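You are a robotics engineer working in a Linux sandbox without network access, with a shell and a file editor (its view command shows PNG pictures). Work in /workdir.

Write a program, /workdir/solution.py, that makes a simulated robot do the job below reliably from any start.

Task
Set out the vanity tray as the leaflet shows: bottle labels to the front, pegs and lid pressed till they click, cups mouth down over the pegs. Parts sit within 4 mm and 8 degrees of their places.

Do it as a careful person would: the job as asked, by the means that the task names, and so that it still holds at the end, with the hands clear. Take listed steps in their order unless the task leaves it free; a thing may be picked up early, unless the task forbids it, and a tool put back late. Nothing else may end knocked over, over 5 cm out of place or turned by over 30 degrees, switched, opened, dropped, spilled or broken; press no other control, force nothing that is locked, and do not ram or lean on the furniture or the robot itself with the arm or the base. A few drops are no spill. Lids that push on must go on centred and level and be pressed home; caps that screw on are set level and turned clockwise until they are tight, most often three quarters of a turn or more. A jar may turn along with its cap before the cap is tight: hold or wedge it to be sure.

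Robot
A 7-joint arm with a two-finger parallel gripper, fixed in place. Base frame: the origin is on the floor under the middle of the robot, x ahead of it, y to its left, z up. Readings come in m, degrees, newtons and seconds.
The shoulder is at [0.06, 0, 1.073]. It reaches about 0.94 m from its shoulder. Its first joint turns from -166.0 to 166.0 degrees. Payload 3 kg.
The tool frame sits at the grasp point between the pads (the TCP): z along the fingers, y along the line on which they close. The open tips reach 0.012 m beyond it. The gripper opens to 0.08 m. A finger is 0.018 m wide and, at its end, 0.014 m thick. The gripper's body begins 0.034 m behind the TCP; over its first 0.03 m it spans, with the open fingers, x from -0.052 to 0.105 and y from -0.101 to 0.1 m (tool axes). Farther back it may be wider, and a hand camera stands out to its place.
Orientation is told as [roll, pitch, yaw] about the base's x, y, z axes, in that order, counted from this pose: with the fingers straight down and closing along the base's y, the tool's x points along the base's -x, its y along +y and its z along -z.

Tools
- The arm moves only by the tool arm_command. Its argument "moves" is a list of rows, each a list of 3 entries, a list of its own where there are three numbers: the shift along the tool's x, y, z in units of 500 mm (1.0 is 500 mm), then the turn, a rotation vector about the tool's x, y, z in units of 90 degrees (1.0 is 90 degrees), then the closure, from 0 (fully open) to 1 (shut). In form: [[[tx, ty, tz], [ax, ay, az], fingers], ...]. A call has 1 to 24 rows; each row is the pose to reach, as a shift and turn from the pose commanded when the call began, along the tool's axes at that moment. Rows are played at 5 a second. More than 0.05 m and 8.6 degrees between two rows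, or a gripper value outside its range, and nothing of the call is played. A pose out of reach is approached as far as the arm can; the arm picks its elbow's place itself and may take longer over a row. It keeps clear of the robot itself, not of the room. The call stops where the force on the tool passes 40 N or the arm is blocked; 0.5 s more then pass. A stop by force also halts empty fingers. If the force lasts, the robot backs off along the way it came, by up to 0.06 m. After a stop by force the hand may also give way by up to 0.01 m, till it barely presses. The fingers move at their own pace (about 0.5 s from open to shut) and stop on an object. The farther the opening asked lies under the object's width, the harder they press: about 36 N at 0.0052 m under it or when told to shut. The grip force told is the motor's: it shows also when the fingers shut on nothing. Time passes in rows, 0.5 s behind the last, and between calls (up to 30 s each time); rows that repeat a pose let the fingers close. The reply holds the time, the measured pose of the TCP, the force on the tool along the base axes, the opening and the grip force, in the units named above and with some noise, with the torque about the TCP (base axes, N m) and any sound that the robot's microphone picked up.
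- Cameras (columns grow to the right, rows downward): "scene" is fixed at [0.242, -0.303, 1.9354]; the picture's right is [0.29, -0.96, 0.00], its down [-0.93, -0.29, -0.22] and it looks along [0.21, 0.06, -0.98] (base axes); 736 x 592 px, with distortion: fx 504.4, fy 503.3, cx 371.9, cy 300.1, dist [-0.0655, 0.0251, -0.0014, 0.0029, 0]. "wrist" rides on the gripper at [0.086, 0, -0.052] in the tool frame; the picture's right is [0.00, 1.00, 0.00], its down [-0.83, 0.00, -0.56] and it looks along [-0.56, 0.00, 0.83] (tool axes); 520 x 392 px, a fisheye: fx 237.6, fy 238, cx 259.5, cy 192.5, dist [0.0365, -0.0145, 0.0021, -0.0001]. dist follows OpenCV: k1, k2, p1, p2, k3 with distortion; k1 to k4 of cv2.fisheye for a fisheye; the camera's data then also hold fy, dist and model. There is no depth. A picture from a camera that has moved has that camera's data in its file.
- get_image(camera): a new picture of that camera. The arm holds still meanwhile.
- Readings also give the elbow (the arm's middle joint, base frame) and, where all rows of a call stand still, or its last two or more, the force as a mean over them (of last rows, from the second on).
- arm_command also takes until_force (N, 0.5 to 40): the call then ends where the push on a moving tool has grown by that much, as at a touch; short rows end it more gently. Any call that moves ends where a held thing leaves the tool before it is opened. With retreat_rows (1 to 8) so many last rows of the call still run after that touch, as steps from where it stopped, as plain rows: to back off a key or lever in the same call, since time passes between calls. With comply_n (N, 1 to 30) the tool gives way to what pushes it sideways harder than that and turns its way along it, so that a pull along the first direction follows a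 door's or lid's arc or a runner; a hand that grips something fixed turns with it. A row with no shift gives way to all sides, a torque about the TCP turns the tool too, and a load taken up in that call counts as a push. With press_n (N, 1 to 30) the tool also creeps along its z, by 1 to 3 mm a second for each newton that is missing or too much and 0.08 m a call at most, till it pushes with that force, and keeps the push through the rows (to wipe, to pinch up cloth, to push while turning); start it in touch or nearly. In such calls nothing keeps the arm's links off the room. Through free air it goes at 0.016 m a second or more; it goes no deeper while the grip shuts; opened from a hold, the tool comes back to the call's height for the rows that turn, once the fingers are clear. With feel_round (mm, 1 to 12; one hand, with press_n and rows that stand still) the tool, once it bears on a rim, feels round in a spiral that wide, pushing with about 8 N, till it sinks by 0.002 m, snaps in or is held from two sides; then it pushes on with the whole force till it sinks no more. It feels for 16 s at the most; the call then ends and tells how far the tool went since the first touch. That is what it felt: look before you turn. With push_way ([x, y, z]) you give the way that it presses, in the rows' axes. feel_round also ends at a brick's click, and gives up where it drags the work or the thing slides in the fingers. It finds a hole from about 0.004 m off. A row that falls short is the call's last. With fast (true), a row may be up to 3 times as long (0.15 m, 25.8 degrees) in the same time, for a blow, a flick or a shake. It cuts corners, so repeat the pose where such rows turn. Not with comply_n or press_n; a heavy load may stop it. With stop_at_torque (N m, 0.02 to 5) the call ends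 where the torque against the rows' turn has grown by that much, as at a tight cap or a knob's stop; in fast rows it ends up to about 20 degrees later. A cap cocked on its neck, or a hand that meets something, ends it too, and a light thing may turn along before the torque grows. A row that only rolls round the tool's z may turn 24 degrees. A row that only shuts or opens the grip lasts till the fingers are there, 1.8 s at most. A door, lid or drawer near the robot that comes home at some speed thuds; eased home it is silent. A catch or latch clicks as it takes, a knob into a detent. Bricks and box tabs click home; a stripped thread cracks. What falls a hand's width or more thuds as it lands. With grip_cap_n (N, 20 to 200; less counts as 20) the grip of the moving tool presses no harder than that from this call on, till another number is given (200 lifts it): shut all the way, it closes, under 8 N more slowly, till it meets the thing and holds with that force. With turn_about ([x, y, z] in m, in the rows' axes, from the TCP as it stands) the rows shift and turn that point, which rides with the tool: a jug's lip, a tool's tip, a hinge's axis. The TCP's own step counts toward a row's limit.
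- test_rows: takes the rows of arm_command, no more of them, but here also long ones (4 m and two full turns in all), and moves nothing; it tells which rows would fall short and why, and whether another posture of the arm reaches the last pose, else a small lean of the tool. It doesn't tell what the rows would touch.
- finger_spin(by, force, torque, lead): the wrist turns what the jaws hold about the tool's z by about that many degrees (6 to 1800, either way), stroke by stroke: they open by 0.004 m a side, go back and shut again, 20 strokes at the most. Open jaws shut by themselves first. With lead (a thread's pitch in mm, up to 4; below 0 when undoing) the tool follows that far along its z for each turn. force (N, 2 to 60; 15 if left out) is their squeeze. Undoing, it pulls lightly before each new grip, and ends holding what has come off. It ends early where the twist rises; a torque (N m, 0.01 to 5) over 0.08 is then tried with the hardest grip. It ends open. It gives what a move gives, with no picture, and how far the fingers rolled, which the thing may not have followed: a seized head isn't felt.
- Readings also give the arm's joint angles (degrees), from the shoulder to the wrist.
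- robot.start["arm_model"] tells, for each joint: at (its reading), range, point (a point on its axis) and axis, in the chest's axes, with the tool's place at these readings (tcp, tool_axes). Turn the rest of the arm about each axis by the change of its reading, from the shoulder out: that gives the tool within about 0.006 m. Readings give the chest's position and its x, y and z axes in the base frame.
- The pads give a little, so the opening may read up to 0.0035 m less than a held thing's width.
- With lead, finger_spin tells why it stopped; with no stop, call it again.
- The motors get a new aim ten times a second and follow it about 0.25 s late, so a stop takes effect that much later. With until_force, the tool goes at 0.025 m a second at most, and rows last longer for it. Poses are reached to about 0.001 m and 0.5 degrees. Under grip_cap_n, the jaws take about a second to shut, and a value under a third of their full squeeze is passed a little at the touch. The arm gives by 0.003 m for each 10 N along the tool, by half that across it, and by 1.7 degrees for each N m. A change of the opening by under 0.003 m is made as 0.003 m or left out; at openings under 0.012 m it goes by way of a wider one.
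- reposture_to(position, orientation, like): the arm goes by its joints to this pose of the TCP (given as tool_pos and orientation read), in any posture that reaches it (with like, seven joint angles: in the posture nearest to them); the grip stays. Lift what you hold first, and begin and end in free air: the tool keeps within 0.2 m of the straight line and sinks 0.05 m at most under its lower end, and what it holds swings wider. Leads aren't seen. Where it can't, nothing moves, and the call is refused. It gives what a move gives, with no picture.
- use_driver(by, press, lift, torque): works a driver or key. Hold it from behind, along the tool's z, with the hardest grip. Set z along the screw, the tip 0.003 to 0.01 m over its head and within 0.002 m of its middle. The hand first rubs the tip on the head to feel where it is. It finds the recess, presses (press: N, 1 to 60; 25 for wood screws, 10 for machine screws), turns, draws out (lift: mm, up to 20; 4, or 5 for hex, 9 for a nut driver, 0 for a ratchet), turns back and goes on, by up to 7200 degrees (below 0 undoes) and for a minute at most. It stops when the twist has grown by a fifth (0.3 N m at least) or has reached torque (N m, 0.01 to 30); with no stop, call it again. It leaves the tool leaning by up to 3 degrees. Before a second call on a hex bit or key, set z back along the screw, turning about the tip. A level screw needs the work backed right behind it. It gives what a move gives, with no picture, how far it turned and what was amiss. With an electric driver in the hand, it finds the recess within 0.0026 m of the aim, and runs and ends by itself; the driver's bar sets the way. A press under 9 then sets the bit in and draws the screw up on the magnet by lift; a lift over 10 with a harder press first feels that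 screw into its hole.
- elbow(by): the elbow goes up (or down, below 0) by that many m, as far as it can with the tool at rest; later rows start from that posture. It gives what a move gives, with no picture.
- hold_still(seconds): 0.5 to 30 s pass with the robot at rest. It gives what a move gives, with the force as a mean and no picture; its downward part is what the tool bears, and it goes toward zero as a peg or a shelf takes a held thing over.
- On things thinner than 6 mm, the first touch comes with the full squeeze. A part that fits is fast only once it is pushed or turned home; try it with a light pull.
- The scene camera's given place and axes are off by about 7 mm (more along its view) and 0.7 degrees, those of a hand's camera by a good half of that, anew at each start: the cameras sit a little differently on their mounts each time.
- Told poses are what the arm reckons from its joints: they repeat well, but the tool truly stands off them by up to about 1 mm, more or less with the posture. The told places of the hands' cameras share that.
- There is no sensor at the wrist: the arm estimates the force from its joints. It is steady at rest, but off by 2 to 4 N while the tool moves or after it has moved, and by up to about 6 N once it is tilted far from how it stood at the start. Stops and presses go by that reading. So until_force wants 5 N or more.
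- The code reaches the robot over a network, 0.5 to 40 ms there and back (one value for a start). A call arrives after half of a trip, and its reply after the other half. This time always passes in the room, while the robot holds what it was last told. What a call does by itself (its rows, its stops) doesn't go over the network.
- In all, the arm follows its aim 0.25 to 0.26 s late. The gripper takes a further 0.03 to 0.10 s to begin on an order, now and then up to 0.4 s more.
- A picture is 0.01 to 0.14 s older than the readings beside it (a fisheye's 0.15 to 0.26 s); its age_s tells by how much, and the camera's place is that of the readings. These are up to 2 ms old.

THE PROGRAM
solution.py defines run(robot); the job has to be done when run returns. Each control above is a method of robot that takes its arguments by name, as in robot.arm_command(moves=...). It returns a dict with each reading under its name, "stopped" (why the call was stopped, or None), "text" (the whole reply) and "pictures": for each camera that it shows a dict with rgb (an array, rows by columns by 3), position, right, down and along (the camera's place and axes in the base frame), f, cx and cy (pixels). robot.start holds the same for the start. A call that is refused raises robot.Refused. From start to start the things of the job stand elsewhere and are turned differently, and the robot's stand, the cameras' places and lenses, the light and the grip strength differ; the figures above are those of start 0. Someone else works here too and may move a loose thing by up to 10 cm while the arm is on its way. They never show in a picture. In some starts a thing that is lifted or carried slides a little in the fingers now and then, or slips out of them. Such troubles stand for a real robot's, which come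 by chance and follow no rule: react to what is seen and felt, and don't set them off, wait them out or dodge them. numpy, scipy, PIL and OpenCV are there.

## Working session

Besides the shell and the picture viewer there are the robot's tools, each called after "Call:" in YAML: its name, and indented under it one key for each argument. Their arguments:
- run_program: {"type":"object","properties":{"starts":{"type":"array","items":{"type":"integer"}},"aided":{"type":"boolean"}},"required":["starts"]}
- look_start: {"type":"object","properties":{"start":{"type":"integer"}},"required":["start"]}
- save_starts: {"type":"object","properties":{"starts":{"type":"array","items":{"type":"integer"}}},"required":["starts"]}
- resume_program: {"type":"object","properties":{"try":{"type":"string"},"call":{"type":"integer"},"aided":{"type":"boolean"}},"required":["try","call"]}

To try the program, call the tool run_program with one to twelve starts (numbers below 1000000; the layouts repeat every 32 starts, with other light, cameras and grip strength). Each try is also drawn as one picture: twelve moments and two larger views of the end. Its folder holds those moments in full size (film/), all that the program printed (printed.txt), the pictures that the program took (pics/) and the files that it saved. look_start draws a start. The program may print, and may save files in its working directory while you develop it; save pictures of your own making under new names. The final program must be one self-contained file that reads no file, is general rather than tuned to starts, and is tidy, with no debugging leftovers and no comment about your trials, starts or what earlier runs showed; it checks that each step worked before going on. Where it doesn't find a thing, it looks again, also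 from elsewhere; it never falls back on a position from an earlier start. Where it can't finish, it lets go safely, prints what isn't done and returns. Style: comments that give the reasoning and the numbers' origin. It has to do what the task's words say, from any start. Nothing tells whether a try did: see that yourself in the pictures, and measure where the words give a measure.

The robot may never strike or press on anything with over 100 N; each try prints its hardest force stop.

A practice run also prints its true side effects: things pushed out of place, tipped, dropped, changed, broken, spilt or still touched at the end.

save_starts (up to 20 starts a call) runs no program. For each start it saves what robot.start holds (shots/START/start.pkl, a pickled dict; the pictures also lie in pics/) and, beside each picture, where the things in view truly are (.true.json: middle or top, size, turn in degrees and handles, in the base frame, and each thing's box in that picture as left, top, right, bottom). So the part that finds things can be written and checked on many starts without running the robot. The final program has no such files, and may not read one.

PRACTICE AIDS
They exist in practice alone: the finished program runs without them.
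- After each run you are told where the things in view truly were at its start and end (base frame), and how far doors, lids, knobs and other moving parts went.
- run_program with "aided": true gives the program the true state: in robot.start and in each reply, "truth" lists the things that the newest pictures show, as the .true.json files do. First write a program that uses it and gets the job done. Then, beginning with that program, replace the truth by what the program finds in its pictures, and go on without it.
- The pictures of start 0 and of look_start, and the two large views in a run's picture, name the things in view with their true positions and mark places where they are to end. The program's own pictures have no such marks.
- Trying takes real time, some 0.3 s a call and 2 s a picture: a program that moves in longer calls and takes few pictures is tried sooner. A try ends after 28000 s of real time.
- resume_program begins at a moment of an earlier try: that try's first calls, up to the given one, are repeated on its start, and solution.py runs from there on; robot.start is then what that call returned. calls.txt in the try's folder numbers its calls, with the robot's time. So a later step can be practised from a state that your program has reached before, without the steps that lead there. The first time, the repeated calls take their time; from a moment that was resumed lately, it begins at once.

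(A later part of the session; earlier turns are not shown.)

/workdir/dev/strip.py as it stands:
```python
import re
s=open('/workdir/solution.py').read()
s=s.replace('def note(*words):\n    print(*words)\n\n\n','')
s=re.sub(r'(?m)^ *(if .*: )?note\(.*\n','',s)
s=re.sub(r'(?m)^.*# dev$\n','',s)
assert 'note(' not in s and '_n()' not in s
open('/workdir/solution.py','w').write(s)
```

```bash
cd /workdir && cat dev/build.sh && cat dev/hook.py && cat dev/resume.py && cat dev/drop.py
```

```text
#!/bin/bash
cd /workdir; cat src/[a-z]_*.py > solution.py
if [ "$1" != final ]; then cat dev/hook.py >> solution.py; else python3 dev/strip.py; fi
python3 -c "import ast;ast.parse(open('solution.py').read())"


# ---- development logging (never in the final file)
import time as _time
_T = {}
import pickle as _pickle, traceback as _tb, base64 as _b64
_LOG = {"pics": [], "calls": [], "states": {}}
_STATE = None
_ONLY = []
_DROP = []
_DROPPING = []
#STATE
_TN={'caddy':'amenity caddy','dispenser':'hand wash dispenser','yellow carton':'shower cap carton','pink carton':'cotton bud carton','teal kit':'teal dental kit','orange kit':'orange dental kit','soap':'lavender soap','shampoo':'shampoo miniature','shower gel':'shower gel miniature','body lotion':'body lotion miniature','left cup':'rinse cup','right cup':'rinse cup','dish':'china soap dish','conditioner':'conditioner miniature','jar':'cotton pad jar','comb':'comb carton','sign':'welcome sign','left peg':'cup peg','right peg':'cup peg','lid':'wooden jar lid'}
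_BASE = _STATE["call"] if _STATE else 0
def _n(): return _BASE + len(_LOG["calls"])
class _Spy:
    def __init__(s, r): s.r = r; s.start = _STATE["start"] if _STATE else r.start; s.Refused = r.Refused
    def __getattr__(s, n):
        def call(**kw):
            if len(_LOG["calls"]) > 1300 + 100 * _DROPS or sum(x.startswith("TROUBLE") for x in _NOTES) > 7 + 2 * _DROPS: raise SystemError("dev guard")
            dropping = n == "arm_command" and _DROPPING and _DROPPING.pop()
            if dropping:
                rows = kw["moves"]; k = min(int(np.random.default_rng(_n()).choice([2, 2, 3, 3, 3, 4, 4, 5, 5, 6, 8, 12])), len(rows) - 5)
                wide = max(1 - (_JOB[0].arm.width + 0.012) / 0.08, 0)
                kw = dict(moves=rows[:k] + [[r[0], r[1], wide] for r in (rows[k], rows[k + 1], rows[k + 2], rows[k + 2])] + [rows[k + 2]] * 4)
            _t0 = _time.time(); out = getattr(s.r, n)(**kw); _e = _T.setdefault(n, [0, 0.0]); _e[0] += 1; _e[1] += _time.time() - _t0; out['wall'] = _time.time() - _t0
            if dropping: out["stopped"] = "DROPPED in row %d: the held thing left the tool" % k; note("   at", out["tool_pos"])
            j = _JOB[0]
            if n == "get_image":
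                _LOG["pics"].append(dict(width=j.arm.width, tool=j.arm.tool, truth=out.get("truth"), call=_n() + 1, camera=kw["camera"],
                    poses={k: t.pose for k, t in j.world.things.items()}, holding=j.load and j.load.thing.name, held=j.load and j.load.pose))
            _LOG["calls"].append((n, kw, {k: v for k, v in out.items() if k not in ("pictures", "truth")}))
            if out.get("heard"): note("   HEARD", out["heard"], "call", _n())
            if out.get("stopped") and "as much as was asked" not in out["stopped"] and "bears again" not in out["stopped"]: note("   STOPPED", out["stopped"][:70], "call", _n())
            return out
        return call
_JOB = []
_init = Job.__init__
def _init2(self, robot):
    _JOB.append(self); _init(self, robot)
    if _STATE:
        self.arm.state, self.arm.opening, self.arm.mount = _STATE["arm"]
        self.world.counter = _STATE["counter"]; self.world.extent = Delaunay(_STATE["extent"])
        for k, (p, host, seated, label) in _STATE["things"].items():
            t = self.world.things[k]; t.pose, t.host, t.seated, t.label = p, host and self.world.things[host], seated, label
        self.survey = lambda: None
Job.__init__ = _init2
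_see = Job.see_to
def _see2(self, thing):
    if not thing.seated:
        w, a = self.world, self.arm
        st = {k: v for k, v in a.robot.start.items() if k not in ("pictures", "truth")}
        st["pictures"] = {"wrist": {k: v for k, v in a.robot.start["pictures"]["wrist"].items() if k != "rgb"}}
        _LOG["states"].setdefault(thing.name, dict(call=_n(), start=st, arm=({k: v for k, v in a.state.items() if k not in ("pictures", "truth")}, a.opening, a.mount),
            counter=w.counter, extent=w.extent.points, things={k: (t.pose, t.host and t.host.name, t.seated, t.label) for k, t in w.things.items()}))
    if _ONLY and thing.name not in _ONLY: return
    _see(self, thing)
Job.see_to = _see2
_DROPS = len(_DROP)
_follow, _travel = Arm.follow, Job.travel
def _travel2(self, goal):
    if self.load and self.load.thing.name in _DROP:
        _DROP.remove(self.load.thing.name); _DROPPING.append(True)
    _travel(self, goal)
Job.travel = _travel2
_seek = Job.seek
def _seek2(self, thing):
    _seek(self, thing)
    found = thing.pose is not None
    for t in _LOG["pics"][-1].get("truth") or []:
        if t["name"] == _TN.get(thing.name) and "centre" in t: note("   TRUTH", thing.name, t["centre"], "tilt", t["tilt"], "yaw", t["yaw"], t["foot_top_z"], "err", 1000 * (thing.kind.middle(thing.pose) - t["centre"]) if found else None, "lean", round(lean_of(thing.pose) / DEG) if found else 0)
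Job.seek = _seek2
_run = run
def run(robot):
    np.set_printoptions(precision=1, suppress=True, linewidth=200)
    _t0 = _time.time()
    try:
        _run(_Spy(robot))
    except Exception:
        print(_tb.format_exc()); raise
    finally:
        note('TIMES', round(_time.time() - _t0), 'cpu', round(_time.process_time()), {k: (v[0], round(v[1])) for k, v in _T.items()})
        j = _JOB[0]
        _LOG.update(base=_BASE, mount=j.arm.mount, tray=j.world.tray.pose, counter=j.world.counter, start={k: v for k, v in j.arm.robot.start.items() if k != "pictures"},
                    end={k: (t.pose, t.seated) for k, t in j.world.things.items()})
        _pickle.dump(_LOG, open("log.pkl", "wb"))

_NOTES = []
def note(*w):
    _NOTES.append(" ".join(str(x) for x in w)); open("notes.txt", "w").write("\n".join(_NOTES) + "\n")
import sys,pickle,base64
# dev/resume.py RUN PART [only parts...] : puts the Job's state before PART into solution.py
S=pickle.load(open(sys.argv[1]+'/log.pkl','rb'))['states'][sys.argv[2]]

s=open('/workdir/solution.py').read()
open('/workdir/solution.py','w').write(s.replace('#STATE','_STATE = _pickle.loads(_b64.b64decode(%r))'%base64.b64encode(pickle.dumps(S))))
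print('resume at call',S['call'])
import sys
s=open('/workdir/solution.py').read()
open('/workdir/solution.py','w').write(s.replace('_DROP = []','_DROP = %r'%sys.argv[1:]))
```

```bash
cd /workdir && cat src/a_geom.py src/b_view.py
```

```text
"""Sets out the vanity tray as its leaflet shows.

The hand's camera is first calibrated on the tray. Each part is then found by laying a model of its
edges on pictures from several sides. In the leaflet's order, each is taken with the grip that leaves
the hand most room, measured again in the fingers, and lowered into its seat by touch; pegs and lid
are pressed till they click. Every step is checked by a picture or a reading. What has been moved, or
has slipped out of the fingers, is sought anew and picked up however it lies.
"""

from dataclasses import dataclass, replace
from functools import cache, cached_property
from itertools import product

import cv2
import numpy as np
from scipy.ndimage import gaussian_filter1d, grey_closing
from scipy.spatial import ConvexHull, Delaunay
from scipy.spatial.transform import Rotation

MM = 1e-3
DEG = np.pi / 180
UP = np.array([0.0, 0.0, 1.0])


# ----------------------------------------------------------------------------------------------
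# Poses, as 4 x 4 matrices
# ----------------------------------------------------------------------------------------------

def pose(position=(0, 0, 0), axes=None):
    T = np.eye(4)
    T[:3, 3] = position
    if axes is not None:
        T[:3, :3] = axes
    return T


def rotation(vector):
    return cv2.Rodrigues(np.asarray(vector, float))[0]


def upright(x, y, z, yaw=0.0):
    return pose((x, y, z), rotation((0, 0, yaw)))


def inverse(T):
    return np.linalg.inv(T)


def transform(T, points):
    return np.asarray(points) @ T[:3, :3].T + T[:3, 3]


def shifted(T, shift):
    return pose(T[:3, 3] + shift, T[:3, :3])


def stepped(step):
    """The pose that a shift and a rotation vector (six numbers) lead to."""
    return pose(step[:3], rotation(step[3:6]))


def nudged(T, step):
    """T after a small shift and turn in the base's axes, about its own origin."""
    return pose(T[:3, 3] + step[:3], rotation(step[3:6]) @ T[:3, :3])


def swung(T, pivot, angle):
    """T after a turn about the vertical through the pivot."""
    return upright(*pivot, angle) @ pose(-pivot) @ T


def between(A, B, share):
    """The pose so far along the straight way from A to B."""
    turn = Rotation.from_matrix(A[:3, :3].T @ B[:3, :3]).as_rotvec()
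    return pose(A[:3, 3] + share * (B[:3, 3] - A[:3, 3]), A[:3, :3] @ rotation(share * turn))


def yaw_of(T):
    return np.arctan2(T[1, 0] - T[0, 1], T[0, 0] + T[1, 1])


def lean_of(T):
    return np.arccos(np.clip(T[2, 2], -1, 1))


def lying(T):
    return lean_of(T) > 45 * DEG


def wrap(angle, period=2 * np.pi):
    return (angle + period / 2) % period - period / 2


def unit(vectors):
    return vectors / (np.linalg.norm(vectors, axis=-1, keepdims=True) + 1e-12)


def gap(A, B):
    """Distance and angle between two poses."""
    turn = Rotation.from_matrix(A[:3, :3].T @ B[:3, :3])
    return np.linalg.norm(A[:3, 3] - B[:3, 3]), turn.magnitude()


# ----------------------------------------------------------------------------------------------
# Shapes: convex solids (what hides and what collides) and edges (what a picture shows)
# ----------------------------------------------------------------------------------------------

def circle(radius, z, x=0.0, y=0.0, sides=32):
    angle = np.arange(sides) * 2 * np.pi / sides
    return np.stack([x + radius * np.cos(angle), y + radius * np.sin(angle), np.full(sides, z)], 1)


def rectangle(length, width, z, x=0.0, y=0.0):
    signs = np.array([[-1, -1, 0], [1, -1, 0], [1, 1, 0], [-1, 1, 0]])
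    return signs * [length / 2, width / 2, 0] + [x, y, z]


class Shape:
    """A thing's form. It is built in millimetres and kept in metres, with z up from its foot."""

    def __init__(self):
        self.solids = []                # (corners, face planes) of each convex piece ...
        self.pockets = []               # ... and of each one that is cut out of them
        self.points = np.zeros((0, 3))  # samples on its fixed edges ...
        self.tangents = np.zeros((0, 3))
        self.hollow = np.zeros(0, bool)  # ... and whether they rim a hollow, which looks darker
        self.cones = []                 # round walls, whose outline depends on the viewpoint

    def solid(self, *rings, cut=False):
        corners = np.vstack(rings) * MM
        planes = np.unique(ConvexHull(corners).equations.round(6), axis=0)
        (self.pockets if cut else self.solids).append((corners, planes))
        return self

    def _edge(self, points, tangents, hollow):
        self.points = np.vstack([self.points, points * MM])
        self.tangents = np.vstack([self.tangents, unit(tangents)])
        self.hollow = np.append(self.hollow, np.full(len(points), hollow))
        return self

    def line(self, a, b, hollow=False, spare=2.5, spacing=3.0):
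        """A straight edge. Its ends are spared, since corners are rounded and blurred."""
        a, b = np.array(a, float), np.array(b, float)
        length = np.linalg.norm(b - a)
        if length <= 2 * spare:
            return self
        along = np.linspace(spare, length - spare, int(np.clip(length / spacing, 2, 30)))
        return self._edge(a + np.outer(along / length, b - a), np.tile(b - a, (len(along), 1)), hollow)

    def outline(self, corners, **style):
        for a, b in zip(corners, np.roll(corners, -1, 0)):
            self.line(a, b, **style)
        return self

    def ring(self, radius, z, x=0.0, y=0.0, hollow=False):
        points = circle(radius, z, x, y, int(np.clip(2.2 * radius, 16, 56)))
        return self._edge(points, np.cross(UP, points - [x, y, z]), hollow)

    def box(self, length, width, height, foot=0.0, spare=2.5):
        low, high = rectangle(length, width, foot), rectangle(length, width, height)
        for a, b in zip(low, high):
            self.line(a, b, spare=spare)
        return self.solid(low, high).outline(low, spare=spare).outline(high, spare=spare)

    def lathe(self, profile, rings=()):
        """A turned body through the given (radius, height) pairs; rings are its visible creases."""
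        for (r0, z0), (r1, z1) in zip(profile, profile[1:]):
            if z1 > z0:
                self.solid(circle(r0, z0, sides=20), circle(r1, z1, sides=20))
                if z1 - z0 >= 6:
                    self.cones.append(np.array([r0, z0, r1, z1]) * MM)
        for radius, z in rings:
            self.ring(radius, z)
        return self

    def edges(self, eye):
        """Edge samples (points, tangents, hollow) as seen from eye, all in the shape's own frame."""
        points, tangents = [self.points], [self.tangents]
        bearing, reach = np.arctan2(eye[1], eye[0]), np.hypot(eye[0], eye[1])
        for r0, z0, r1, z1 in self.cones:
            # Sight lines graze a cone where cos(angle) = its radius at eye level / the eye's reach.
            level = r0 + (r1 - r0) * (eye[2] - z0) / (z1 - z0)
            if abs(level) < 0.95 * reach:
                share = np.linspace(0.08, 0.92, int(np.clip((z1 - z0) / (3 * MM), 3, 24)))[:, None]
                for angle in bearing + np.arccos(level / reach) * np.array([-1, 1]):
                    out = np.array([np.cos(angle), np.sin(angle), 0])
                    a, b = r0 * out + z0 * UP, r1 * out + z1 * UP
                    points.append(a + share * (b - a))
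                    tangents.append(np.tile(unit(b - a), (len(share), 1)))
        points = np.vstack(points)
        return points, np.vstack(tangents), np.pad(self.hollow, (0, len(points) - len(self.hollow)))

    def entry(self, starts, ends, grow):
        """The share of each segment at which it enters the shape, grown by so much (else inf)."""
        starts = np.broadcast_to(starts, ends.shape)
        span = ends - starts
        way = unit(span)

        def crossings(pieces, grow):
            for corners, planes in pieces:
                middle = corners.mean(0)
                size = np.linalg.norm(corners - middle, axis=1).max() + abs(grow)
                to_middle = middle - starts
                passing = (to_middle ** 2).sum(1) - (to_middle * way).sum(1) ** 2
                near = np.flatnonzero(passing < size ** 2)
                if len(near):
                    rate = span[near] @ planes[:, :3].T
                    room = grow - planes[:, 3] - starts[near] @ planes[:, :3].T
                    cut = room / np.where(rate == 0, 1e-12, rate)
                    enter = np.maximum(np.where(rate < 0, cut, 0).max(1), 0)
                    yield near, enter, np.minimum(np.where(rate >= 0, cut, 1).min(1), 1)

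        first = np.full(len(ends), np.inf)
        for near, enter, leave in crossings(self.solids, grow):
            first[near] = np.minimum(first[near], np.where(enter < leave, enter, np.inf))
        for near, enter, leave in crossings(self.pockets, -grow):
            within = (enter <= first[near]) & (first[near] < leave)
            first[near[within]] = np.where(leave < 1, leave, np.inf)[within]
        return first

    def hides(self, eye, points, grow):
        return np.isfinite(self.entry(eye, points, grow))

    def corners(self):
        return np.vstack([corners for corners, _ in self.solids])

    @cache
    def skin(self, spacing):
        """Points all over the surface, about so far apart."""
        points = []
        for corners, _ in self.solids:
            for a, b, c in corners[ConvexHull(corners).simplices]:
                n = int(max(np.linalg.norm([a - b, b - c, c - a], axis=1)) / spacing) + 1
                i, j = np.array([(i, j) for i in range(n + 1) for j in range(n + 1 - i)]).T / n
                points.append(a + np.outer(i, b - a) + np.outer(j, c - a))
        points = np.vstack([self.corners()] + points)
        return points[np.unique(np.round(points / spacing), axis=0, return_index=True)[1]]


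# ----------------------------------------------------------------------------------------------
# Pictures, and fitting shapes to their edges
# ----------------------------------------------------------------------------------------------

class View:
    """One picture of the hand's camera, with the poses that the tool and the camera had."""

    def __init__(self, picture, tool, mount, opening):
        self.rgb = picture["rgb"].astype(np.float32)
        self.smooth = cv2.GaussianBlur(self.rgb, (0, 0), 0.6)
        self.tool, self.camera = tool, tool @ mount
        self.own = [(PALM, tool), (finger_shape(opening), tool)]    # what of the hand is in the way
        self.focal = np.array([picture["f"], picture.get("fy", picture["f"])])
        self.centre = np.array([picture["cx"], picture["cy"]])
        self.lens = picture["dist"]
        # The brightest fifth of any picture of the work is the white counter.
        some = self.smooth[::4, ::4].reshape(-1, 3)
        self.white = np.median(some[some.sum(1) >= np.percentile(some.sum(1), 80)], 0)

    @property
    def eye(self):
        return self.camera[:3, 3]

    def pixels(self, local):
        """Pixels of points given in the camera's frame, and whether they are in the picture."""
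        x, y, z = local[..., 0], local[..., 1], local[..., 2]
        off_axis = np.sqrt(x * x + y * y) + 1e-9
        angle = np.arctan2(off_axis, z)
        k, a2 = self.lens, angle * angle
        scale = angle * (1 + a2 * (k[0] + a2 * (k[1] + a2 * (k[2] + a2 * k[3])))) / off_axis
        u, v = x * scale * self.focal[0] + self.centre[0], y * scale * self.focal[1] + self.centre[1]
        rows, columns = self.rgb.shape[:2]
        # The fisheye's picture is a disc that goes black a little beyond 59 degrees.
        inside = (u > 3) & (v > 3) & (u < columns - 4) & (v < rows - 4) & (angle < 59 * DEG)
        return np.stack([u, v], -1), inside

    def project(self, points):
        return self.pixels(transform(inverse(self.camera), points))

    def sample(self, pixels, image=None, method=cv2.INTER_LINEAR):
        image = self.smooth if image is None else image
        if pixels.size == 0:
            return np.zeros(pixels.shape[:-1] + image.shape[2:], np.float32)
        grid = pixels.reshape(len(pixels), -1, 2).astype(np.float32)
        values = cv2.remap(image, grid, None, method, borderMode=cv2.BORDER_REPLICATE)
        return values.reshape(pixels.shape[:-1] + image.shape[2:])

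    def tint(self, rgb):
        """Redness, blueness and log(brightness), all against the counter: free of cast and light."""
        level = (np.maximum(rgb, 0) + 6) / (self.white + 6)     # 6 damps the grain in the dark
        top = level.max(-1, keepdims=True)
        return np.concatenate([(level[..., ::2] - level[..., 1:2]) / top, np.log(top)], -1)

    def tints_at(self, points):
        return self.tint(self.sample(self.project(points)[0]))

    def clear(self, points, others=()):
        """Which points are in the picture with neither the robot nor the other things before them."""
        seen = self.project(points)[1]
        for shape, T, grow in [(s, T, 2 * MM) for s, T in self.own] + [(s, T, MM) for s, T in others]:
            back, index = inverse(T), np.flatnonzero(seen)
            seen[index] = ~shape.hides(transform(back, self.eye), transform(back, points[index]), grow)
        return seen

    def visible_edges(self, shape, T, others=()):
        """The shape's edge samples that show: own points, pixels, normals in the picture, hollow."""
        eye = transform(inverse(T), self.eye)
        points, tangents, hollow = shape.edges(eye)
        keep = ~shape.hides(eye, points, -0.4 * MM)
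        keep[keep] = self.clear(transform(T, points[keep]), others)
        points, tangents, hollow = points[keep], tangents[keep], hollow[keep]
        pixels = self.project(transform(T, points))[0]
        along = unit(self.project(transform(T, points + 0.5 * MM * tangents))[0] - pixels)
        # Rims run anticlockwise seen from above, so this normal points out of the hollow.
        return points, pixels, along[:, ::-1] * [-1, 1], hollow

    def steps(self, pixels, normals, hollow, reach):
        """Seeks a step in colour within reach of each pixel, along its normal: (offset, strength).

        Strength runs from 0 (no more than grain) to 1 (a clear edge)."""
        across = np.arange(-reach - 1, reach + 1.01, 0.5)
        along = normals[:, ::-1] * [1, -1]
        grid = (pixels[:, None, None] + across[:, None, None] * normals[:, None, None]
                + np.array([-1.5, 0, 1.5])[:, None] * along[:, None, None])
        profile = self.sample(grid, method=cv2.INTER_CUBIC).mean(2)
        slope = profile[:, 2:] - profile[:, :-2]
        size = np.where(hollow[:, None], slope.mean(2), np.sqrt((slope ** 2).mean(2)))
        before, middle, after = size[:, :-2], size[:, 1:-1], size[:, 2:]
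        places = across[2:-2]
        merit = np.sqrt(np.maximum(middle, 0)) * np.exp(-0.5 * (places / reach) ** 2)
        merit *= (middle >= before) & (middle > after)
        best = (np.arange(len(pixels)), merit.argmax(1))
        bend = np.minimum(before[best] - 2 * middle[best] + after[best], -1e-6)
        offset = places[best[1]] + np.clip(0.25 * (before[best] - after[best]) / bend, -0.25, 0.25)
        # The grain makes slopes of up to about 1.5 grey levels a pixel.
        strength = np.clip((middle[best] - 1.5) / 4, 0, 1) * (merit[best] > 0)
        return offset, strength

    def confirms(self, shape, T, others=()):
        """How many of the shape's edge samples lie on edges in the picture."""
        _, pixels, normals, hollow = self.visible_edges(shape, T, others)
        offset, strength = self.steps(pixels, normals, hollow, 2)
        return strength[np.abs(offset) < 1].sum()


@dataclass
class Fit:
    step: np.ndarray      # the numbers that were sought
    support: float        # the share of the visible edges that the pictures confirm
    count: int            # the number of visible edge samples


def fit_edges(shape, placing, sigma, reaches, others=()):
    """Finds the numbers that lay the shape's edges on those in the pictures.

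    placing(numbers) gives a (view, camera pose, shape pose) for each picture; sigma tells how far
    each number may be from zero; reaches are the search widths in pixels, one for each round."""
    sigma = np.array(sigma, float)
    free = np.flatnonzero(sigma > 0)
    step = np.zeros(len(sigma))
    for reach in reaches:
        matches, strengths = [], []
        for view, camera, T in placing(step):
            # Seen from a camera that has moved, the shape is as if it had moved the other way.
            points, pixels, normals, hollow = view.visible_edges(
                shape, view.camera @ inverse(camera) @ T, others)
            offset, strength = view.steps(pixels, normals, hollow, reach)
            matches.append((points, normals, (pixels * normals).sum(1) + offset))
            strengths.append(strength)
        strength = np.concatenate(strengths)

        def misses(numbers):
            return np.concatenate([
                (view.pixels(transform(inverse(camera) @ T, points))[0] * normals).sum(1) - found
                for (view, camera, T), (points, normals, found) in zip(placing(numbers), matches)])

        miss = misses(step)
        probes = np.diag(0.01 * sigma)[free]
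        jacobian = np.stack([(misses(step + probe) - miss) / 0.01 for probe in probes], 1)
        change = np.zeros(len(free))
        for width in np.geomspace(0.6 * reach, max(0.2 * reach, 0.45), 6):
            weight = strength / (1 + ((miss + jacobian @ change) / width) ** 2) ** 2
            # Neighbouring samples err alike, so each counts as if it were 1 pixel uncertain.
            normal = jacobian.T @ (jacobian * weight[:, None]) + np.eye(len(free))
            change = -np.linalg.solve(normal, jacobian.T @ (weight * miss) + step[free] / sigma[free])
        step[free] += change * sigma[free]
    agree = strength * (np.abs(miss + jacobian @ change) < 0.8)
    return Fit(step, agree.sum() / max(len(agree), 1), len(agree))


def fit_pose(shape, T, views, sigma, reaches, others=()):
    """Refines the pose of a shape at rest; sigma is for shifts and turns in the base's axes."""
    def placing(step):
        moved = nudged(T, step)
        return [(view, view.camera, moved) for view in views]

    fit = fit_edges(shape, placing, sigma, reaches, others)
    return nudged(T, fit.step), fit
```

```bash
cd /workdir && cat src/c_parts.py src/e_arm.py
```

```text
# ----------------------------------------------------------------------------------------------
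# The set. Sizes (mm) and colours were measured on the parts; fronts are towards their own -y.
# ----------------------------------------------------------------------------------------------

COUNTER = 0.74          # the counter's nominal height; the calibration measures it anew
TRAY_TOP, TRAY_FLOOR = 20, 10
CADDY_TOP, CELL_FLOOR = 62, 5
DISH_TOP, DISH_FLOOR = 22, 14
PEG_X = (93.8, 174.4)
BOTTLE_X = (-84.1, -39.1, 5.9, 50.9)
BACK_ROW, FRONT_ROW, SLOT = 40.1, -49.7, (144.1, -54.6)
# The caddy's cells: x, y, length, width.
CELLS = {"yellow carton": (-23.2, -13.4, 42.5, 19), "pink carton": (23.2, -13.4, 42.5, 19),
         "teal kit": (-31.3, 12.6, 28.4, 19.6), "comb": (0, 12.6, 28.4, 15.7),
         "orange kit": (31.3, 12.6, 28.4, 19.6)}


def tray_shape():
    shape = Shape().solid(rectangle(440, 180, 0), rectangle(440, 180, TRAY_TOP))
    shape.outline(rectangle(438, 179, TRAY_TOP - 0.7), spare=12, spacing=12)
    rounds = [(30, -174, BACK_ROW), (25, 22.9, BACK_ROW)] + [(38.6, x, BACK_ROW) for x in PEG_X]
    levels = (TRAY_FLOOR, TRAY_TOP + 5)
    for radius, x, y in rounds + [(15, x, FRONT_ROW) for x in BOTTLE_X]:
        shape.ring(radius, TRAY_TOP, x, y, hollow=True)
        shape.solid(*(circle(radius, z, x, y, sides=12) for z in levels), cut=True)
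    for length, width, x, y in [(102.2, 60.2, -74, BACK_ROW), (84.2, 58.2, -164, FRONT_ROW),
                                (62, 4.7, *SLOT)]:
        shape.outline(rectangle(length, width, TRAY_TOP, x, y), hollow=True, spacing=4)
        shape.solid(*(rectangle(length, width, z, x, y) for z in levels), cut=True)
    return shape


def caddy_shape():
    foot, top = rectangle(99.6, 57.6, 0), rectangle(99.6, 57.6, CADDY_TOP)
    shape = Shape().solid(foot, top).outline(foot, spare=5).outline(top, spare=5)
    for x, y, length, width in CELLS.values():
        shape.outline(rectangle(length, width, CADDY_TOP, x, y), hollow=True)
    return shape


def rack_shape():
    shape = Shape().box(309, 49, 35, spare=5)
    for x in (-45, 12):                             # two cells that stay empty
        shape.outline(rectangle(41.5, 17.5, 35, x), hollow=True)
    return shape


def on_leaflet(*places):
    """Points of the sheet, which leans back by 30 degrees, from their x and their way up it."""
    return np.array([(x, up * np.cos(60 * DEG), 6.6 + up * np.sin(60 * DEG)) for x, up in places])


def leaflet_shape():
    face = on_leaflet((-210, 0), (210, 0), (210, 300), (-210, 300))
    return Shape().solid(face, rectangle(420, 170, 0, y=83)).outline(face, spacing=12)


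def dispenser_shape():
    shape = Shape().lathe([(28.8, 0), (28.8, 115), (25, 127), (16, 138), (16, 152.5), (4, 152.5),
                           (4, 179), (11.7, 179), (11.7, 189.5)],
                          [(28.8, 1), (16, 152.5), (11.7, 179), (11.7, 189.5)])
    shape.solid(rectangle(7.6, 27, 184, y=-23.5), rectangle(1, 27, 187.5, y=-23.5))     # the spout
    for x in (-3.8, 3.8):
        shape.line((x, -11, 184), (x, -37, 184), spacing=1.5)
    return shape


def jar_shape():
    shape = Shape().lathe([(24, 0), (24, 55)], [(24, 0), (23.9, 55), (17.8, 45.2)])     # the last: its cotton pads
    return shape.solid(circle(21, 45, sides=20), circle(21, 60, sides=20), cut=True)


def sign_shape():
    shape = Shape().box(59.2, 3, 79.6, foot=0.4)    # its rounded edges make it look smaller than it is
    for x in (-30, 30):     # seen edge on, as it is in the hand, only its ends tell where it is
        for z in (0, 80):
            shape.line((x, -1.5, z), (x, 1.5, z), spare=0.9, spacing=0.7)
    return shape


def dish_shape():
    shape = Shape().solid(rectangle(82, 56, 0), rectangle(82, 56, DISH_FLOOR))
    for length, width, x, y in [(9, 56, -36.5, 0), (9, 56, 36.5, 0), (82, 9, 0, -23.5), (82, 9, 0, 23.5)]:
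        shape.solid(rectangle(length, width, DISH_FLOOR, x, y), rectangle(length, width, DISH_TOP, x, y))
    for length, width, z in [(82, 56, 0), (81.5, 55.5, 21.5), (65, 39, 21)]:
        shape.outline(rectangle(length, width, z), spare=6)
    return shape


@dataclass
class Hold:
    """A way to take a part from above. At yaw 0 the fingers close along its y, the camera at -x."""
    width: float            # of the part between the pads
    tips: float             # how low the finger tips go on it
    yaws: tuple = tuple(range(0, 360, 15))
    x: float = 0
    slack: float = 0        # how far the hand may also be off that place, along the pads
    spare: float = 6        # between each open pad and the part
    cost: float = 0
    final: bool = True      # fit for seating the part, not only for setting it aside
    tilts: tuple = (0, 8, -8, 16, -16, 24, -24, 32, -32, 40, -40, 48, -48, 56, -56)


ACROSS, LENGTHWISE = (0, 180), (90, 270)
ON_SIDE, ON_A_FACE = ((90, 0),), ((90, 90), (90, 0))


@dataclass(eq=False)
class Kind:
    """What all parts of one sort share."""
    shape: Shape
    period: float           # the turn (degrees) after which its form is the same; 0 if it is round
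    core: list              # inner points at which its colour shows from above
    holds: list = ()
    wobble: float = 0       # the planner's cost of standing it on the bare counter
    squeeze: float = 200    # the most that the fingers may press it with (N); 200 is no limit
    dent: float = 0         # if even 20 N would crush it: how far the fingers may press it in
    alike: tuple = (0,)     # the turns (degrees) after which it looks nearly the same from afar
    lies: tuple = ()        # how it can lie once it has fallen over: tipped and spun by so many degrees
    waists: tuple = ()      # the places (mm) along its axis where it can be gripped then ...
    flanks: tuple = ()      # ... and where its colour shows, if a label is at those

    @property
    def length(self):
        return self.shape.corners()[:, 2].max()

    def middle(self, T):
        return transform(T, self.length / 2 * UP)

    def end_for_end(self, T):
        return T @ pose(self.length * UP, rotation((0, np.pi, 0)))

    def doubles(self, T):
        """T, and the poses that look nearly the same from afar."""
        spun = [T @ upright(0, 0, 0, turn * DEG) for turn in self.alike]
        return spun + [self.end_for_end(T)] * bool(lying(T) and self.shape.cones)

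    def colour_points(self, T):
        """Where its colour shows when it is at T."""
        points = np.outer(self.flanks or self.waists, UP) if lying(T) and self.waists else self.core
        return transform(T, np.reshape(points, (-1, 3)) * MM)

    def resting(self, tip=0, spin=0, level=0):
        """Its pose over the origin: spun about its axis, tipped towards x, and borne at this level (mm)."""
        T = pose(axes=rotation((0, tip * DEG, 0)) @ rotation(spin * DEG * UP))
        corners = transform(T, self.shape.corners())
        low, high = corners.min(0), corners.max(0)
        return shifted(T, (-(low[0] + high[0]) / 2, 0, level * MM - low[2]))


def along_x(z, *places):
    return [(x, 0, z) for x in places]


def round_z(radius, z):
    return circle(radius, z, sides=4).tolist()


def turned(profile, rings):
    return Shape().lathe(profile, rings)


TRAY = Kind(tray_shape(), 360, [])
LEAFLET = Kind(leaflet_shape(), 360,        # its colour is that of its darkest pictures
               on_leaflet((100, 36), (145, 36), (190, 36), (-15, 29), (55, 20), (-160, 136)))
RACK = Kind(rack_shape(), 360, along_x(34, -148, -74, -16, 148))
BLOCK = Kind(Shape().box(99.5, 39.5, 20), 180, along_x(20, -42, 0, 42))
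PEG = Kind(turned([(4.8, 0), (4.8, 6), (7.8, 6), (7.8, 58.6), (5, 61.8)],
                  [(4.6, 0.1), (7.6, 6.2), (7.8, 58.6), (5, 61.8)]), 0,
           along_x(52, -3, 3) + along_x(36, -3, 3), [Hold(16, 42, slack=6)], wobble=4,
           lies=ON_SIDE, waists=(53, 46, 36, 26, 15))
CUP = Kind(turned([(36, 0), (36, 4), (34.3, 4), (26.3, 85.3)], [(26.3, 85.3), (33.6, 12.5)]), 0,
           round_z(14, 84), [Hold(59, 52, slack=5)], dent=4, lies=((96.8, 0),), waists=(62, 50, 34, 16))
JAR = Kind(jar_shape(), 0, round_z(22, 54),
           [Hold(48, 37, slack=6), Hold(48, 44, cost=0.5)], lies=ON_SIDE, waists=(46, 30))
LID = Kind(turned([(16.8, 0), (17, 9), (23.5, 9), (23.5, 12.6), (7.9, 12.6), (7.9, 26.2), (5.9, 28.2)],
                  [(16.8, 0.2), (23.5, 9.1), (23.4, 12.9), (7.9, 26.2), (5.9, 28.2)]), 0,
           round_z(15, 11), [Hold(16, 14.8)], lies=((139, 0),), waists=(10.8,))
CADDY = Kind(caddy_shape(), 360, along_x(CADDY_TOP - 1, -47, -15, 15, 47),
             [Hold(58, 44, ACROSS, slack=20), Hold(58, 52, ACROSS, slack=20, cost=1),
              Hold(58, 44, ACROSS, slack=42, cost=2, final=False)],
             alike=(0, 180), lies=ON_A_FACE, waists=(44, 18))
CARTON = Kind(Shape().box(39.8, 16, 100, foot=1.5), 180, along_x(100, -12, 0, 12),
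              [Hold(16, 80, ACROSS, slack=12), Hold(40, 80, LENGTHWISE, cost=1),
               Hold(16, 90, ACROSS, slack=18, cost=2, final=False),
               Hold(40, 90, LENGTHWISE, slack=6, cost=2, final=False)],
              squeeze=20, lies=ON_A_FACE, waists=(88, 70, 55, 40, 12))
KIT = Kind(Shape().box(26, 17, 190, foot=1.5), 180, along_x(190, -6, 6), [Hold(17, 168, ACROSS)], wobble=4, squeeze=20,
           lies=ON_A_FACE, waists=(176, 150, 105, 80, 50, 20))
COMB = Kind(Shape().box(26, 13, 150, foot=1.5), 180, along_x(120, -6, 6), [Hold(13, 131, ACROSS)], wobble=4, squeeze=20,
            lies=ON_A_FACE, waists=(137, 110, 75, 45, 15))
DISPENSER = Kind(dispenser_shape(), 360, round_z(8, 152) + round_z(5, 188),
                 [Hold(23.4, 174, LENGTHWISE), Hold(23.4, 174, (70, 110, 250, 290), cost=0.5)],
                 alike=tuple(range(0, 360, 4)), lies=ON_SIDE, waists=(104, 85, 50), flanks=(5, 132, 146, 184))
DISH = Kind(dish_shape(), 180, along_x(22, -37, -15, 15, 37),
            [Hold(9, 17, LENGTHWISE, x, slack=7, tilts=(0, 8, -8, 16, -16)) for x in (-36.5, 36.5)]
            + [Hold(56, 8, ACROSS, slack=22)])
SOAP = Kind(Shape().box(52.3, 30.5, 19.5, foot=1.2, spare=5), 180, along_x(20, -16, 0, 16),
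            [Hold(54, 9.5, LENGTHWISE, slack=7), Hold(34, 9.5, ACROSS, slack=15),
             Hold(34, 12.5, ACROSS, slack=15, cost=3)])
# A bottle is seated with the camera before its label, so that the label's way can be measured.
BOTTLE = Kind(turned([(14, 0), (14, 63), (10.4, 67), (10.4, 83.5)], [(13.9, 1.5), (10, 83.5)]), 0, round_z(3, 82),
              [Hold(20, 68, (90,), spare=4), Hold(20, 68, (75, 105), spare=4, cost=0.5),
               Hold(20, 68, (60, 120), spare=4, cost=2), Hold(20, 68, final=False)],
              lies=ON_SIDE, waists=(76, 54, 34, 14), flanks=(76, 70, 12))
SIGN = Kind(sign_shape(), 180, along_x(79.2, -18, 0, 18), [Hold(3, 62, ACROSS), Hold(3, 69, ACROSS, cost=3)],
            wobble=np.inf, lies=((90, 90),), waists=(72, 56, 20))


@dataclass(eq=False)
class Thing:
    name: str
    kind: Kind
    colour: tuple = None    # as View.tint gives it
    home: tuple = None      # a part that comes in a holder: the holder's name, and x and z in it
    seat: tuple = None      # what it goes into: that thing's name, and x, y and z of its foot there
    depth: float = 10       # how far its foot goes under the rim of its seat
    turns: tuple = (0,)     # the ways (degrees) that it may face in its seat
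    clicks: bool = False    # whether it has to be pressed home ...
    clicked: bool = False   # ... and whether that has been heard
    covers: str = None      # what must be in place under it
    lines: list = ()        # a bottle: the height (mm) and half width (degrees) of each line of print
    pose: np.ndarray = None
    host: "Thing" = None    # what it stands in now
    seated: bool = False
    failed: tuple = ()      # the grips that led to trouble
    label: np.ndarray = 0   # a bottle: the misfit of each turn of its label, from all pictures so far


@dataclass
class Place:
    """Where a part can stand: in the frame of the thing that holds it, or else on the counter."""
    local: np.ndarray
    host: Thing = None
    depth: float = 0        # how far (m) its foot goes under the host's rim

    @property
    def pose(self):
        return self.local if self.host is None else self.host.pose @ self.local

    def snug(self, kind):
        """Whether a part of this kind has so little play here that it may land on the rim."""
        return self.host is not None and kind not in (CUP, SOAP)


WHITE, BLACK, YELLOW = (0, -0.02, 0), (0.02, -0.04, -1.4), (0.08, -0.56, -0.15)


def make_things():
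    """The furniture, and then the parts in the leaflet's order."""
    any_way, either = tuple(range(0, 360, 15)), (0, 180)

    def on_tray(x, y, z=TRAY_FLOOR):
        return "tray", x, y, z

    def in_caddy(name, kind, colour, home=None):
        return Thing(name, kind, colour, home and ("rack", home, 5),
                     ("caddy", *CELLS[name][:2], CELL_FLOOR), CADDY_TOP - CELL_FLOOR, either)

    sides = list(zip(("left", "right"), (-25, 25), PEG_X))
    bottles = [("shampoo", (0.35, -0.33, -0.1), [(37.7, 52)]), ("conditioner", WHITE, [(37.5, 50)]),
               ("shower gel", (-0.36, -0.32, -0.4), [(40, 45), (34.5, 21)]),
               ("body lotion", (-0.21, 0.32, -0.2), [(39.7, 28), (34.5, 37)])]
    return {thing.name: thing for thing in [
        Thing("tray", TRAY), Thing("leaflet", LEAFLET, (0.03, -0.06, -0.9)),
        Thing("rack", RACK, (0.2, -0.24, -0.3)), Thing("peg block", BLOCK, (0.19, -0.2, -0.42)),
        *[Thing(f"{side} peg", PEG, (0.2, -0.5, -0.45), ("peg block", home, 14),
                on_tray(x, BACK_ROW, 4), 6, any_way, clicks=True) for side, home, x in sides],
        *[Thing(f"{side} cup", CUP, WHITE, seat=on_tray(x, BACK_ROW), turns=any_way, covers=f"{side} peg")
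          for side, _, x in sides],
        Thing("jar", JAR, (-0.1, -0.06, -0.6), seat=on_tray(22.9, BACK_ROW), turns=any_way),
        Thing("lid", LID, (0.2, -0.21, -0.36), None, ("jar", 0, 0, 47.5), 7.5, any_way, clicks=True),
        Thing("caddy", CADDY, BLACK, seat=on_tray(-74, BACK_ROW)),
        in_caddy("yellow carton", CARTON, YELLOW),
        in_caddy("pink carton", CARTON, (0.25, 0.05, -0.12)),
        # With both kits beside it, in the rack or in the caddy, the hand can't get down to the comb.
        in_caddy("orange kit", KIT, (0.37, -0.3, -0.12), home=51),
        in_caddy("comb", COMB, (-0.06, -0.03, -0.6), home=85),
        in_caddy("teal kit", KIT, (-0.5, 0.12, -0.3), home=125),
        Thing("dispenser", DISPENSER, BLACK, seat=on_tray(-174, BACK_ROW)),
        Thing("dish", DISH, WHITE, seat=on_tray(-164, FRONT_ROW), turns=either),
        Thing("soap", SOAP, (0.12, 0.26, -0.2), None, ("dish", 0, 0, DISH_FLOOR), DISH_TOP - DISH_FLOOR, either),
        *[Thing(name, BOTTLE, colour, seat=on_tray(x, FRONT_ROW), lines=[(49.7, 37), *title, (27, 25)])
          for (name, colour, title), x in zip(bottles, BOTTLE_X)],
        Thing("sign", SIGN, (0.03, -0.09, -0.15), ("rack", -112, 5), on_tray(*SLOT))]}


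# ----------------------------------------------------------------------------------------------
# The arm
# ----------------------------------------------------------------------------------------------

FINGERS_DOWN = np.diag([-1.0, 1.0, -1.0])   # the tool's axes at orientation [0, 0, 0]
FULL_OPENING = 0.08
# The open pads' black faces on the camera's side, as measured: the middle of their tips, and their span.
PAD_TIPS, PAD_SPAN = np.array([9, 0, 8.35]) * MM, 97.4 * MM
STRETCHED = 27 * DEG    # joint 4 where upper arm and forearm are in line
SWIVEL = 0.25           # the elbow's readiness to swing aside, which it must near a straight wrist


class Trouble(Exception):
    """A step did not go as planned; whoever asked for it looks again and tries anew."""


def tool_axes(yaw, tilt=0.0, roll=0.0):
    """Fingers down, then tilted so that the hand leans to its camera's side, then turned by yaw."""
    return Rotation.from_euler("xyz", [roll, -tilt, yaw]).as_matrix() @ FINGERS_DOWN


def tool_angles(T):
    roll, pitch, yaw = Rotation.from_matrix(T[:3, :3] @ FINGERS_DOWN).as_euler("xyz")
    return np.array([yaw, -pitch, roll])


def finger_shape(opening):
    """Both fingers in the tool frame: pads with straight backs, on links that slant outwards."""
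    shape, half = Shape(), opening / MM / 2
    for side in (-1, 1):
        def section(inner, outer, z, width=18.0):
            return rectangle(width, outer - inner, z, y=side * (half + (inner + outer) / 2))
        shape.solid(section(0, 14, 12), section(0, 15, -7))
        shape.solid(section(0, 15, -7), section(12, 26, -22, 21))
        shape.solid(section(12, 26, -22, 21), section(12, 26, -34, 21))
    return shape


def hand_shape(spare=0.0):
    """The hand without its fingers in the tool frame, larger by spare (mm) on all sides."""
    def section(x0, x1, width, z):
        return rectangle(x1 - x0 + 2 * spare, width + 2 * spare, z + spare, x=(x0 + x1) / 2)
    shape = Shape()
    shape.solid(section(-21, 21, 204, -34), section(-32, 32, 204, -100))    # body
    shape.solid(section(-52, 0, 36, -45), section(-52, 0, 36, -100))        # box on its back
    shape.solid(section(66, 108, 36, -38), section(66, 108, 36, -90))       # camera
    shape.solid(section(20, 80, 24, -62), section(20, 80, 24, -100))        # its bracket
    shape.solid(section(-45, 45, 200, -100), section(-45, 45, 200, -150))   # flange, grip, cable
    return shape.solid(circle(46 + spare, -150, sides=12), circle(46 + spare, -290, sides=12))


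# What of the hand its own camera sees: the underside of the body.
PALM = Shape().solid(rectangle(46, 204, -34), rectangle(50, 204, -60))


def place_by_pads(views):
    """The camera's place in the tool frame, from how the wide open pads look to it."""
    def end_of_black(start, way):
        line = (start + np.outer(np.arange(0, 12, 0.05), way)) * MM
        grey = np.median([view.sample(view.project(transform(view.tool, line))[0]).mean(1) for view in views], 0)
        return line[gaussian_filter1d(grey, 8, order=1).argmax()]

    left, right = (end_of_black((9, 43 * side, 0), (0, side, 0))[1] for side in (-1, 1))
    tip = np.mean([end_of_black((9, 45 * side, 3), (0, 0, 1))[2] for side in (-1, 1)])
    eye = transform(inverse(views[0].tool), views[0].eye)
    return PAD_TIPS + (eye - (PAD_TIPS[0], (left + right) / 2, tip)) * PAD_SPAN / (right - left)


class Chain:
    """The arm's kinematics, for many poses at once, with the elbow up (joint 3 near zero)."""

    def __init__(self, start):
        model, chest = start["arm_model"], np.array(start["chest position"])
        self.at = np.radians(model["at"])
        self.low, self.high = np.radians(model["range"]).T
        self.points = np.array(model["point"]) + chest
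        self.axes = unit(np.array(model["axis"], float))
        self.tool = pose(np.array(model["tcp"]) + chest, np.array(model["tool_axes"]).T)
        self.shoulder = self.points[1]

    def forward(self, joints):
        """Tool positions and axes, and a point on each joint's axis with its direction."""
        R, t = np.tile(np.eye(3), (len(joints), 1, 1)), np.zeros((len(joints), 3))
        points, axes = [], []
        for point, axis, angle in zip(self.points, self.axes, (joints - self.at).T):
            points.append(R @ point + t)
            axes.append(R @ axis)
            R = R @ Rotation.from_rotvec(np.outer(angle, axis)).as_matrix()
            t = points[-1] - R @ point
        return R @ self.tool[:3, 3] + t, R @ self.tool[:3, :3], np.stack(points, 1), np.stack(axes, 1)

    def polar(self, positions):
        x, y = (positions[..., i] - self.shoulder[i] for i in (0, 1))
        return np.arctan2(y, x), np.hypot(x, y)

    def solve(self, tools, spare=True):
        """Joint angles for these tool poses, and which of them are reached, with room to spare."""
        bearing = self.polar(tools[:, :3, 3])[0]
        joints = np.tile(np.radians([0, 20, 0, 110, 0, 50, 0.0]), (len(tools), 1))
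        joints[:, 0] = bearing
        joints[:, 6] = bearing - np.arctan2(-tools[:, 0, 1], tools[:, 1, 1])
        miss, busy = np.zeros(len(tools)), np.arange(len(tools))
        for _ in range(40):
            position, R, points, axes = self.forward(joints[busy])
            turn = Rotation.from_matrix(tools[busy, :3, :3] @ R.transpose(0, 2, 1)).as_rotvec()
            error = np.hstack([tools[busy, :3, 3] - position, 0.3 * turn])
            miss[busy] = np.linalg.norm(error, axis=1)
            J = np.concatenate([np.cross(axes, position[:, None] - points), 0.3 * axes], 2)
            J[:, 2] *= SWIVEL
            damped = J.transpose(0, 2, 1) @ J + (2e-5 + 0.01 * miss[busy, None, None]) * np.eye(6)
            step = (J @ np.linalg.solve(damped, error[..., None]))[..., 0]
            step[:, 2] *= SWIVEL
            joints[busy] += step / np.maximum(1, np.abs(step).max(1) / 0.4)[:, None]
            joints[busy, 3] = joints[busy, 3].clip(STRETCHED + 3 * DEG, None)
            busy = busy[miss[busy] > 0.3 * MM]
            if not len(busy):
                break
        middle = (self.low + self.high) / 2
        joints = middle + wrap(joints - middle)
        room = np.minimum(joints - self.low, self.high - joints)
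        return joints, (miss < 0.5 * MM) & (room.min(1) > spare * 4 * DEG) & (room[:, 6] > spare * 10 * DEG)

    def wrist_points(self, joints):
        """Points on the underside of the wrist housing and the forearm, taken as a row of balls."""
        _, _, points, axes = self.forward(joints)
        ball = np.vstack([circle(np.cos(a), -np.sin(a), sides=n)
                          for a, n in ((0, 12), (0.6, 10), (1.1, 6), (np.pi / 2, 1))])
        # How far back along the forearm, how far to its side, and the radius (m).
        balls = [(0, -0.01, 0.054), (0, 0.04, 0.056), (0, 0.085, 0.056), (0.06, 0.09, 0.045),
                 (0.13, 0.07, 0.045), (0.2, 0.02, 0.06), (0.27, 0, 0.062)]
        return np.concatenate([(points[:, 5] - back * axes[:, 4] + side * axes[:, 5])[:, None]
                               + radius * ball for back, side, radius in balls], 1)


class Arm:
    """Moves the tool through poses given in the base frame, and takes the hand's pictures."""

    def __init__(self, robot):
        self.robot = robot
        self.chain = Chain(robot.start)
        self.state = robot.start
        self.opening = self.width       # what the fingers are asked for with the next rows
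        self.aimed = self.tool          # the commanded pose, from which the next rows count
        self.clicked = False
        told = robot.start["pictures"]["wrist"]
        axes = Rotation.from_matrix(np.transpose([told["right"], told["down"], told["along"]]))
        self.mount = inverse(self.tool) @ pose(told["position"], axes.as_matrix())

    @property
    def tool(self):
        roll, pitch, yaw = np.radians(self.state["orientation"])
        return pose(self.state["tool_pos"], tool_axes(yaw, -pitch, roll))

    @property
    def joints(self):
        return np.radians(self.state["joint angles"])

    @property
    def width(self):
        return self.state["width"]

    @property
    def alarmed(self):
        """Whether the last call ended because the fingers felt nothing between them any more."""
        return "left the tool" in (self.state["stopped"] or "")

    def look(self):
        # The camera's told pose and the tool's disagree by a millimetre or two. It is the tool
        # that has to get somewhere, so the camera's pose is reckoned from the tool's.
        picture = self.robot.get_image(camera="wrist")["pictures"]["wrist"]
        return View(picture, self.tool, self.mount, self.width)

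    def raised(self, height):
        return shifted(self.aimed, height * UP)

    def command(self, poses, **options):
        """Plays one row for each pose; tells whether it got to the last one unstopped."""
        closure = float(np.clip(1 - self.opening / FULL_OPENING, 0, 1))
        steps = np.array([inverse(self.aimed) @ T for T in poses])
        shifts, turns = steps[:, :3, 3] / 0.5, Rotation.from_matrix(steps[:, :3, :3]).as_rotvec() / (90 * DEG)
        try:
            self.state = self.robot.arm_command(
                moves=[[shift, turn, closure] for shift, turn in zip(shifts.tolist(), turns.tolist())], **options)
        except self.robot.Refused as refusal:
            raise Trouble(f"the arm refused a move ({refusal})") from None
        self.clicked |= any(sound in str(self.state.get("heard")) for sound in ("snap", "click"))
        stop, tool = self.state["stopped"] or "", self.tool
        # No reading tells the commanded pose, and the joints stick, so that the measured one strays
        # from it by some tenths of a millimetre. It is reckoned from both: the longer the move,
        # the less the rows are to be trusted.
        reckoned, trust = poses[-1], 0.75 - np.linalg.norm(steps[-1][:3, 3]) / 0.2
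        if "on the row's line" in stop:
            line = [between(A, B, share) for A, B in zip([self.aimed] + poses, poses) for share in np.linspace(0, 1, 9)]
            reckoned = min(line, key=lambda T: np.linalg.norm(T[:3, 3] - tool[:3, 3]))
        elif stop or gap(tool, reckoned)[0] > 2 * MM:
            trust = 0
        self.aimed = between(tool, reckoned, max(trust, 0))
        distance, angle = gap(tool, poses[-1])
        return not stop and distance < 8 * MM and angle < 3 * DEG

    def follow(self, poses, stride=0.045, **options):
        """Goes straight from pose to pose; tells whether it got to the last one unstopped."""
        path = []
        for A, B in zip([self.aimed] + poses, poses):
            distance, angle = gap(A, B)
            count = int(max(distance / stride, angle / (8.1 * DEG))) + 1
            path += [between(A, B, share) for share in np.arange(1, count + 1) / count]
        path.append(path[-1])   # a still row, so that the next picture, which is old, shows no motion
        return all(self.command(path[first:first + 24], **options) for first in range(0, len(path), 24))

    def set_opening(self, opening, **options):
        self.opening = opening
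        self.command([self.aimed] * 2, **options)

    def feel_round(self, force, spiral):
        """Feels round on a rim for the hole, and then presses straight down."""
        self.command([self.aimed] * 24, press_n=force, feel_round=spiral, push_way=(-self.aimed[2, :3]).tolist())

    def rest(self, seconds):
        self.state = self.robot.hold_still(seconds=seconds)

    def reposture(self, T, joints):
        """Goes by its joints to this pose, in a posture like this one; tells whether it could."""
        yaw, tilt, roll = np.degrees(tool_angles(T)).tolist()
        try:
            self.state = self.robot.reposture_to(position=T[:3, 3].tolist(), orientation=[roll, -tilt, yaw],
                                                 like=np.degrees(joints).tolist())
        except self.robot.Refused:
            return False
        self.aimed = self.tool
        return True

    def tidy_posture(self):
        """Goes back to the posture that the plans assume, since the wrist's housing swings with
        the elbow. With joint steps of 30 degrees, the tool strays by about 8 mm on the way."""
        for _ in range(3):
            joints, reached = self.chain.solve(self.tool[None])
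            drift = joints[0] - self.joints
            swing = np.linalg.norm(self.chain.wrist_points(joints) - self.chain.wrist_points(self.joints[None]), axis=2)
            if not reached[0] or swing.max() < 0.02:
                return
            if not self.reposture(self.tool, self.joints + drift / max(np.abs(drift).max() / (30 * DEG), 1)):
                return      # the posture that it has reaches this pose as well
```

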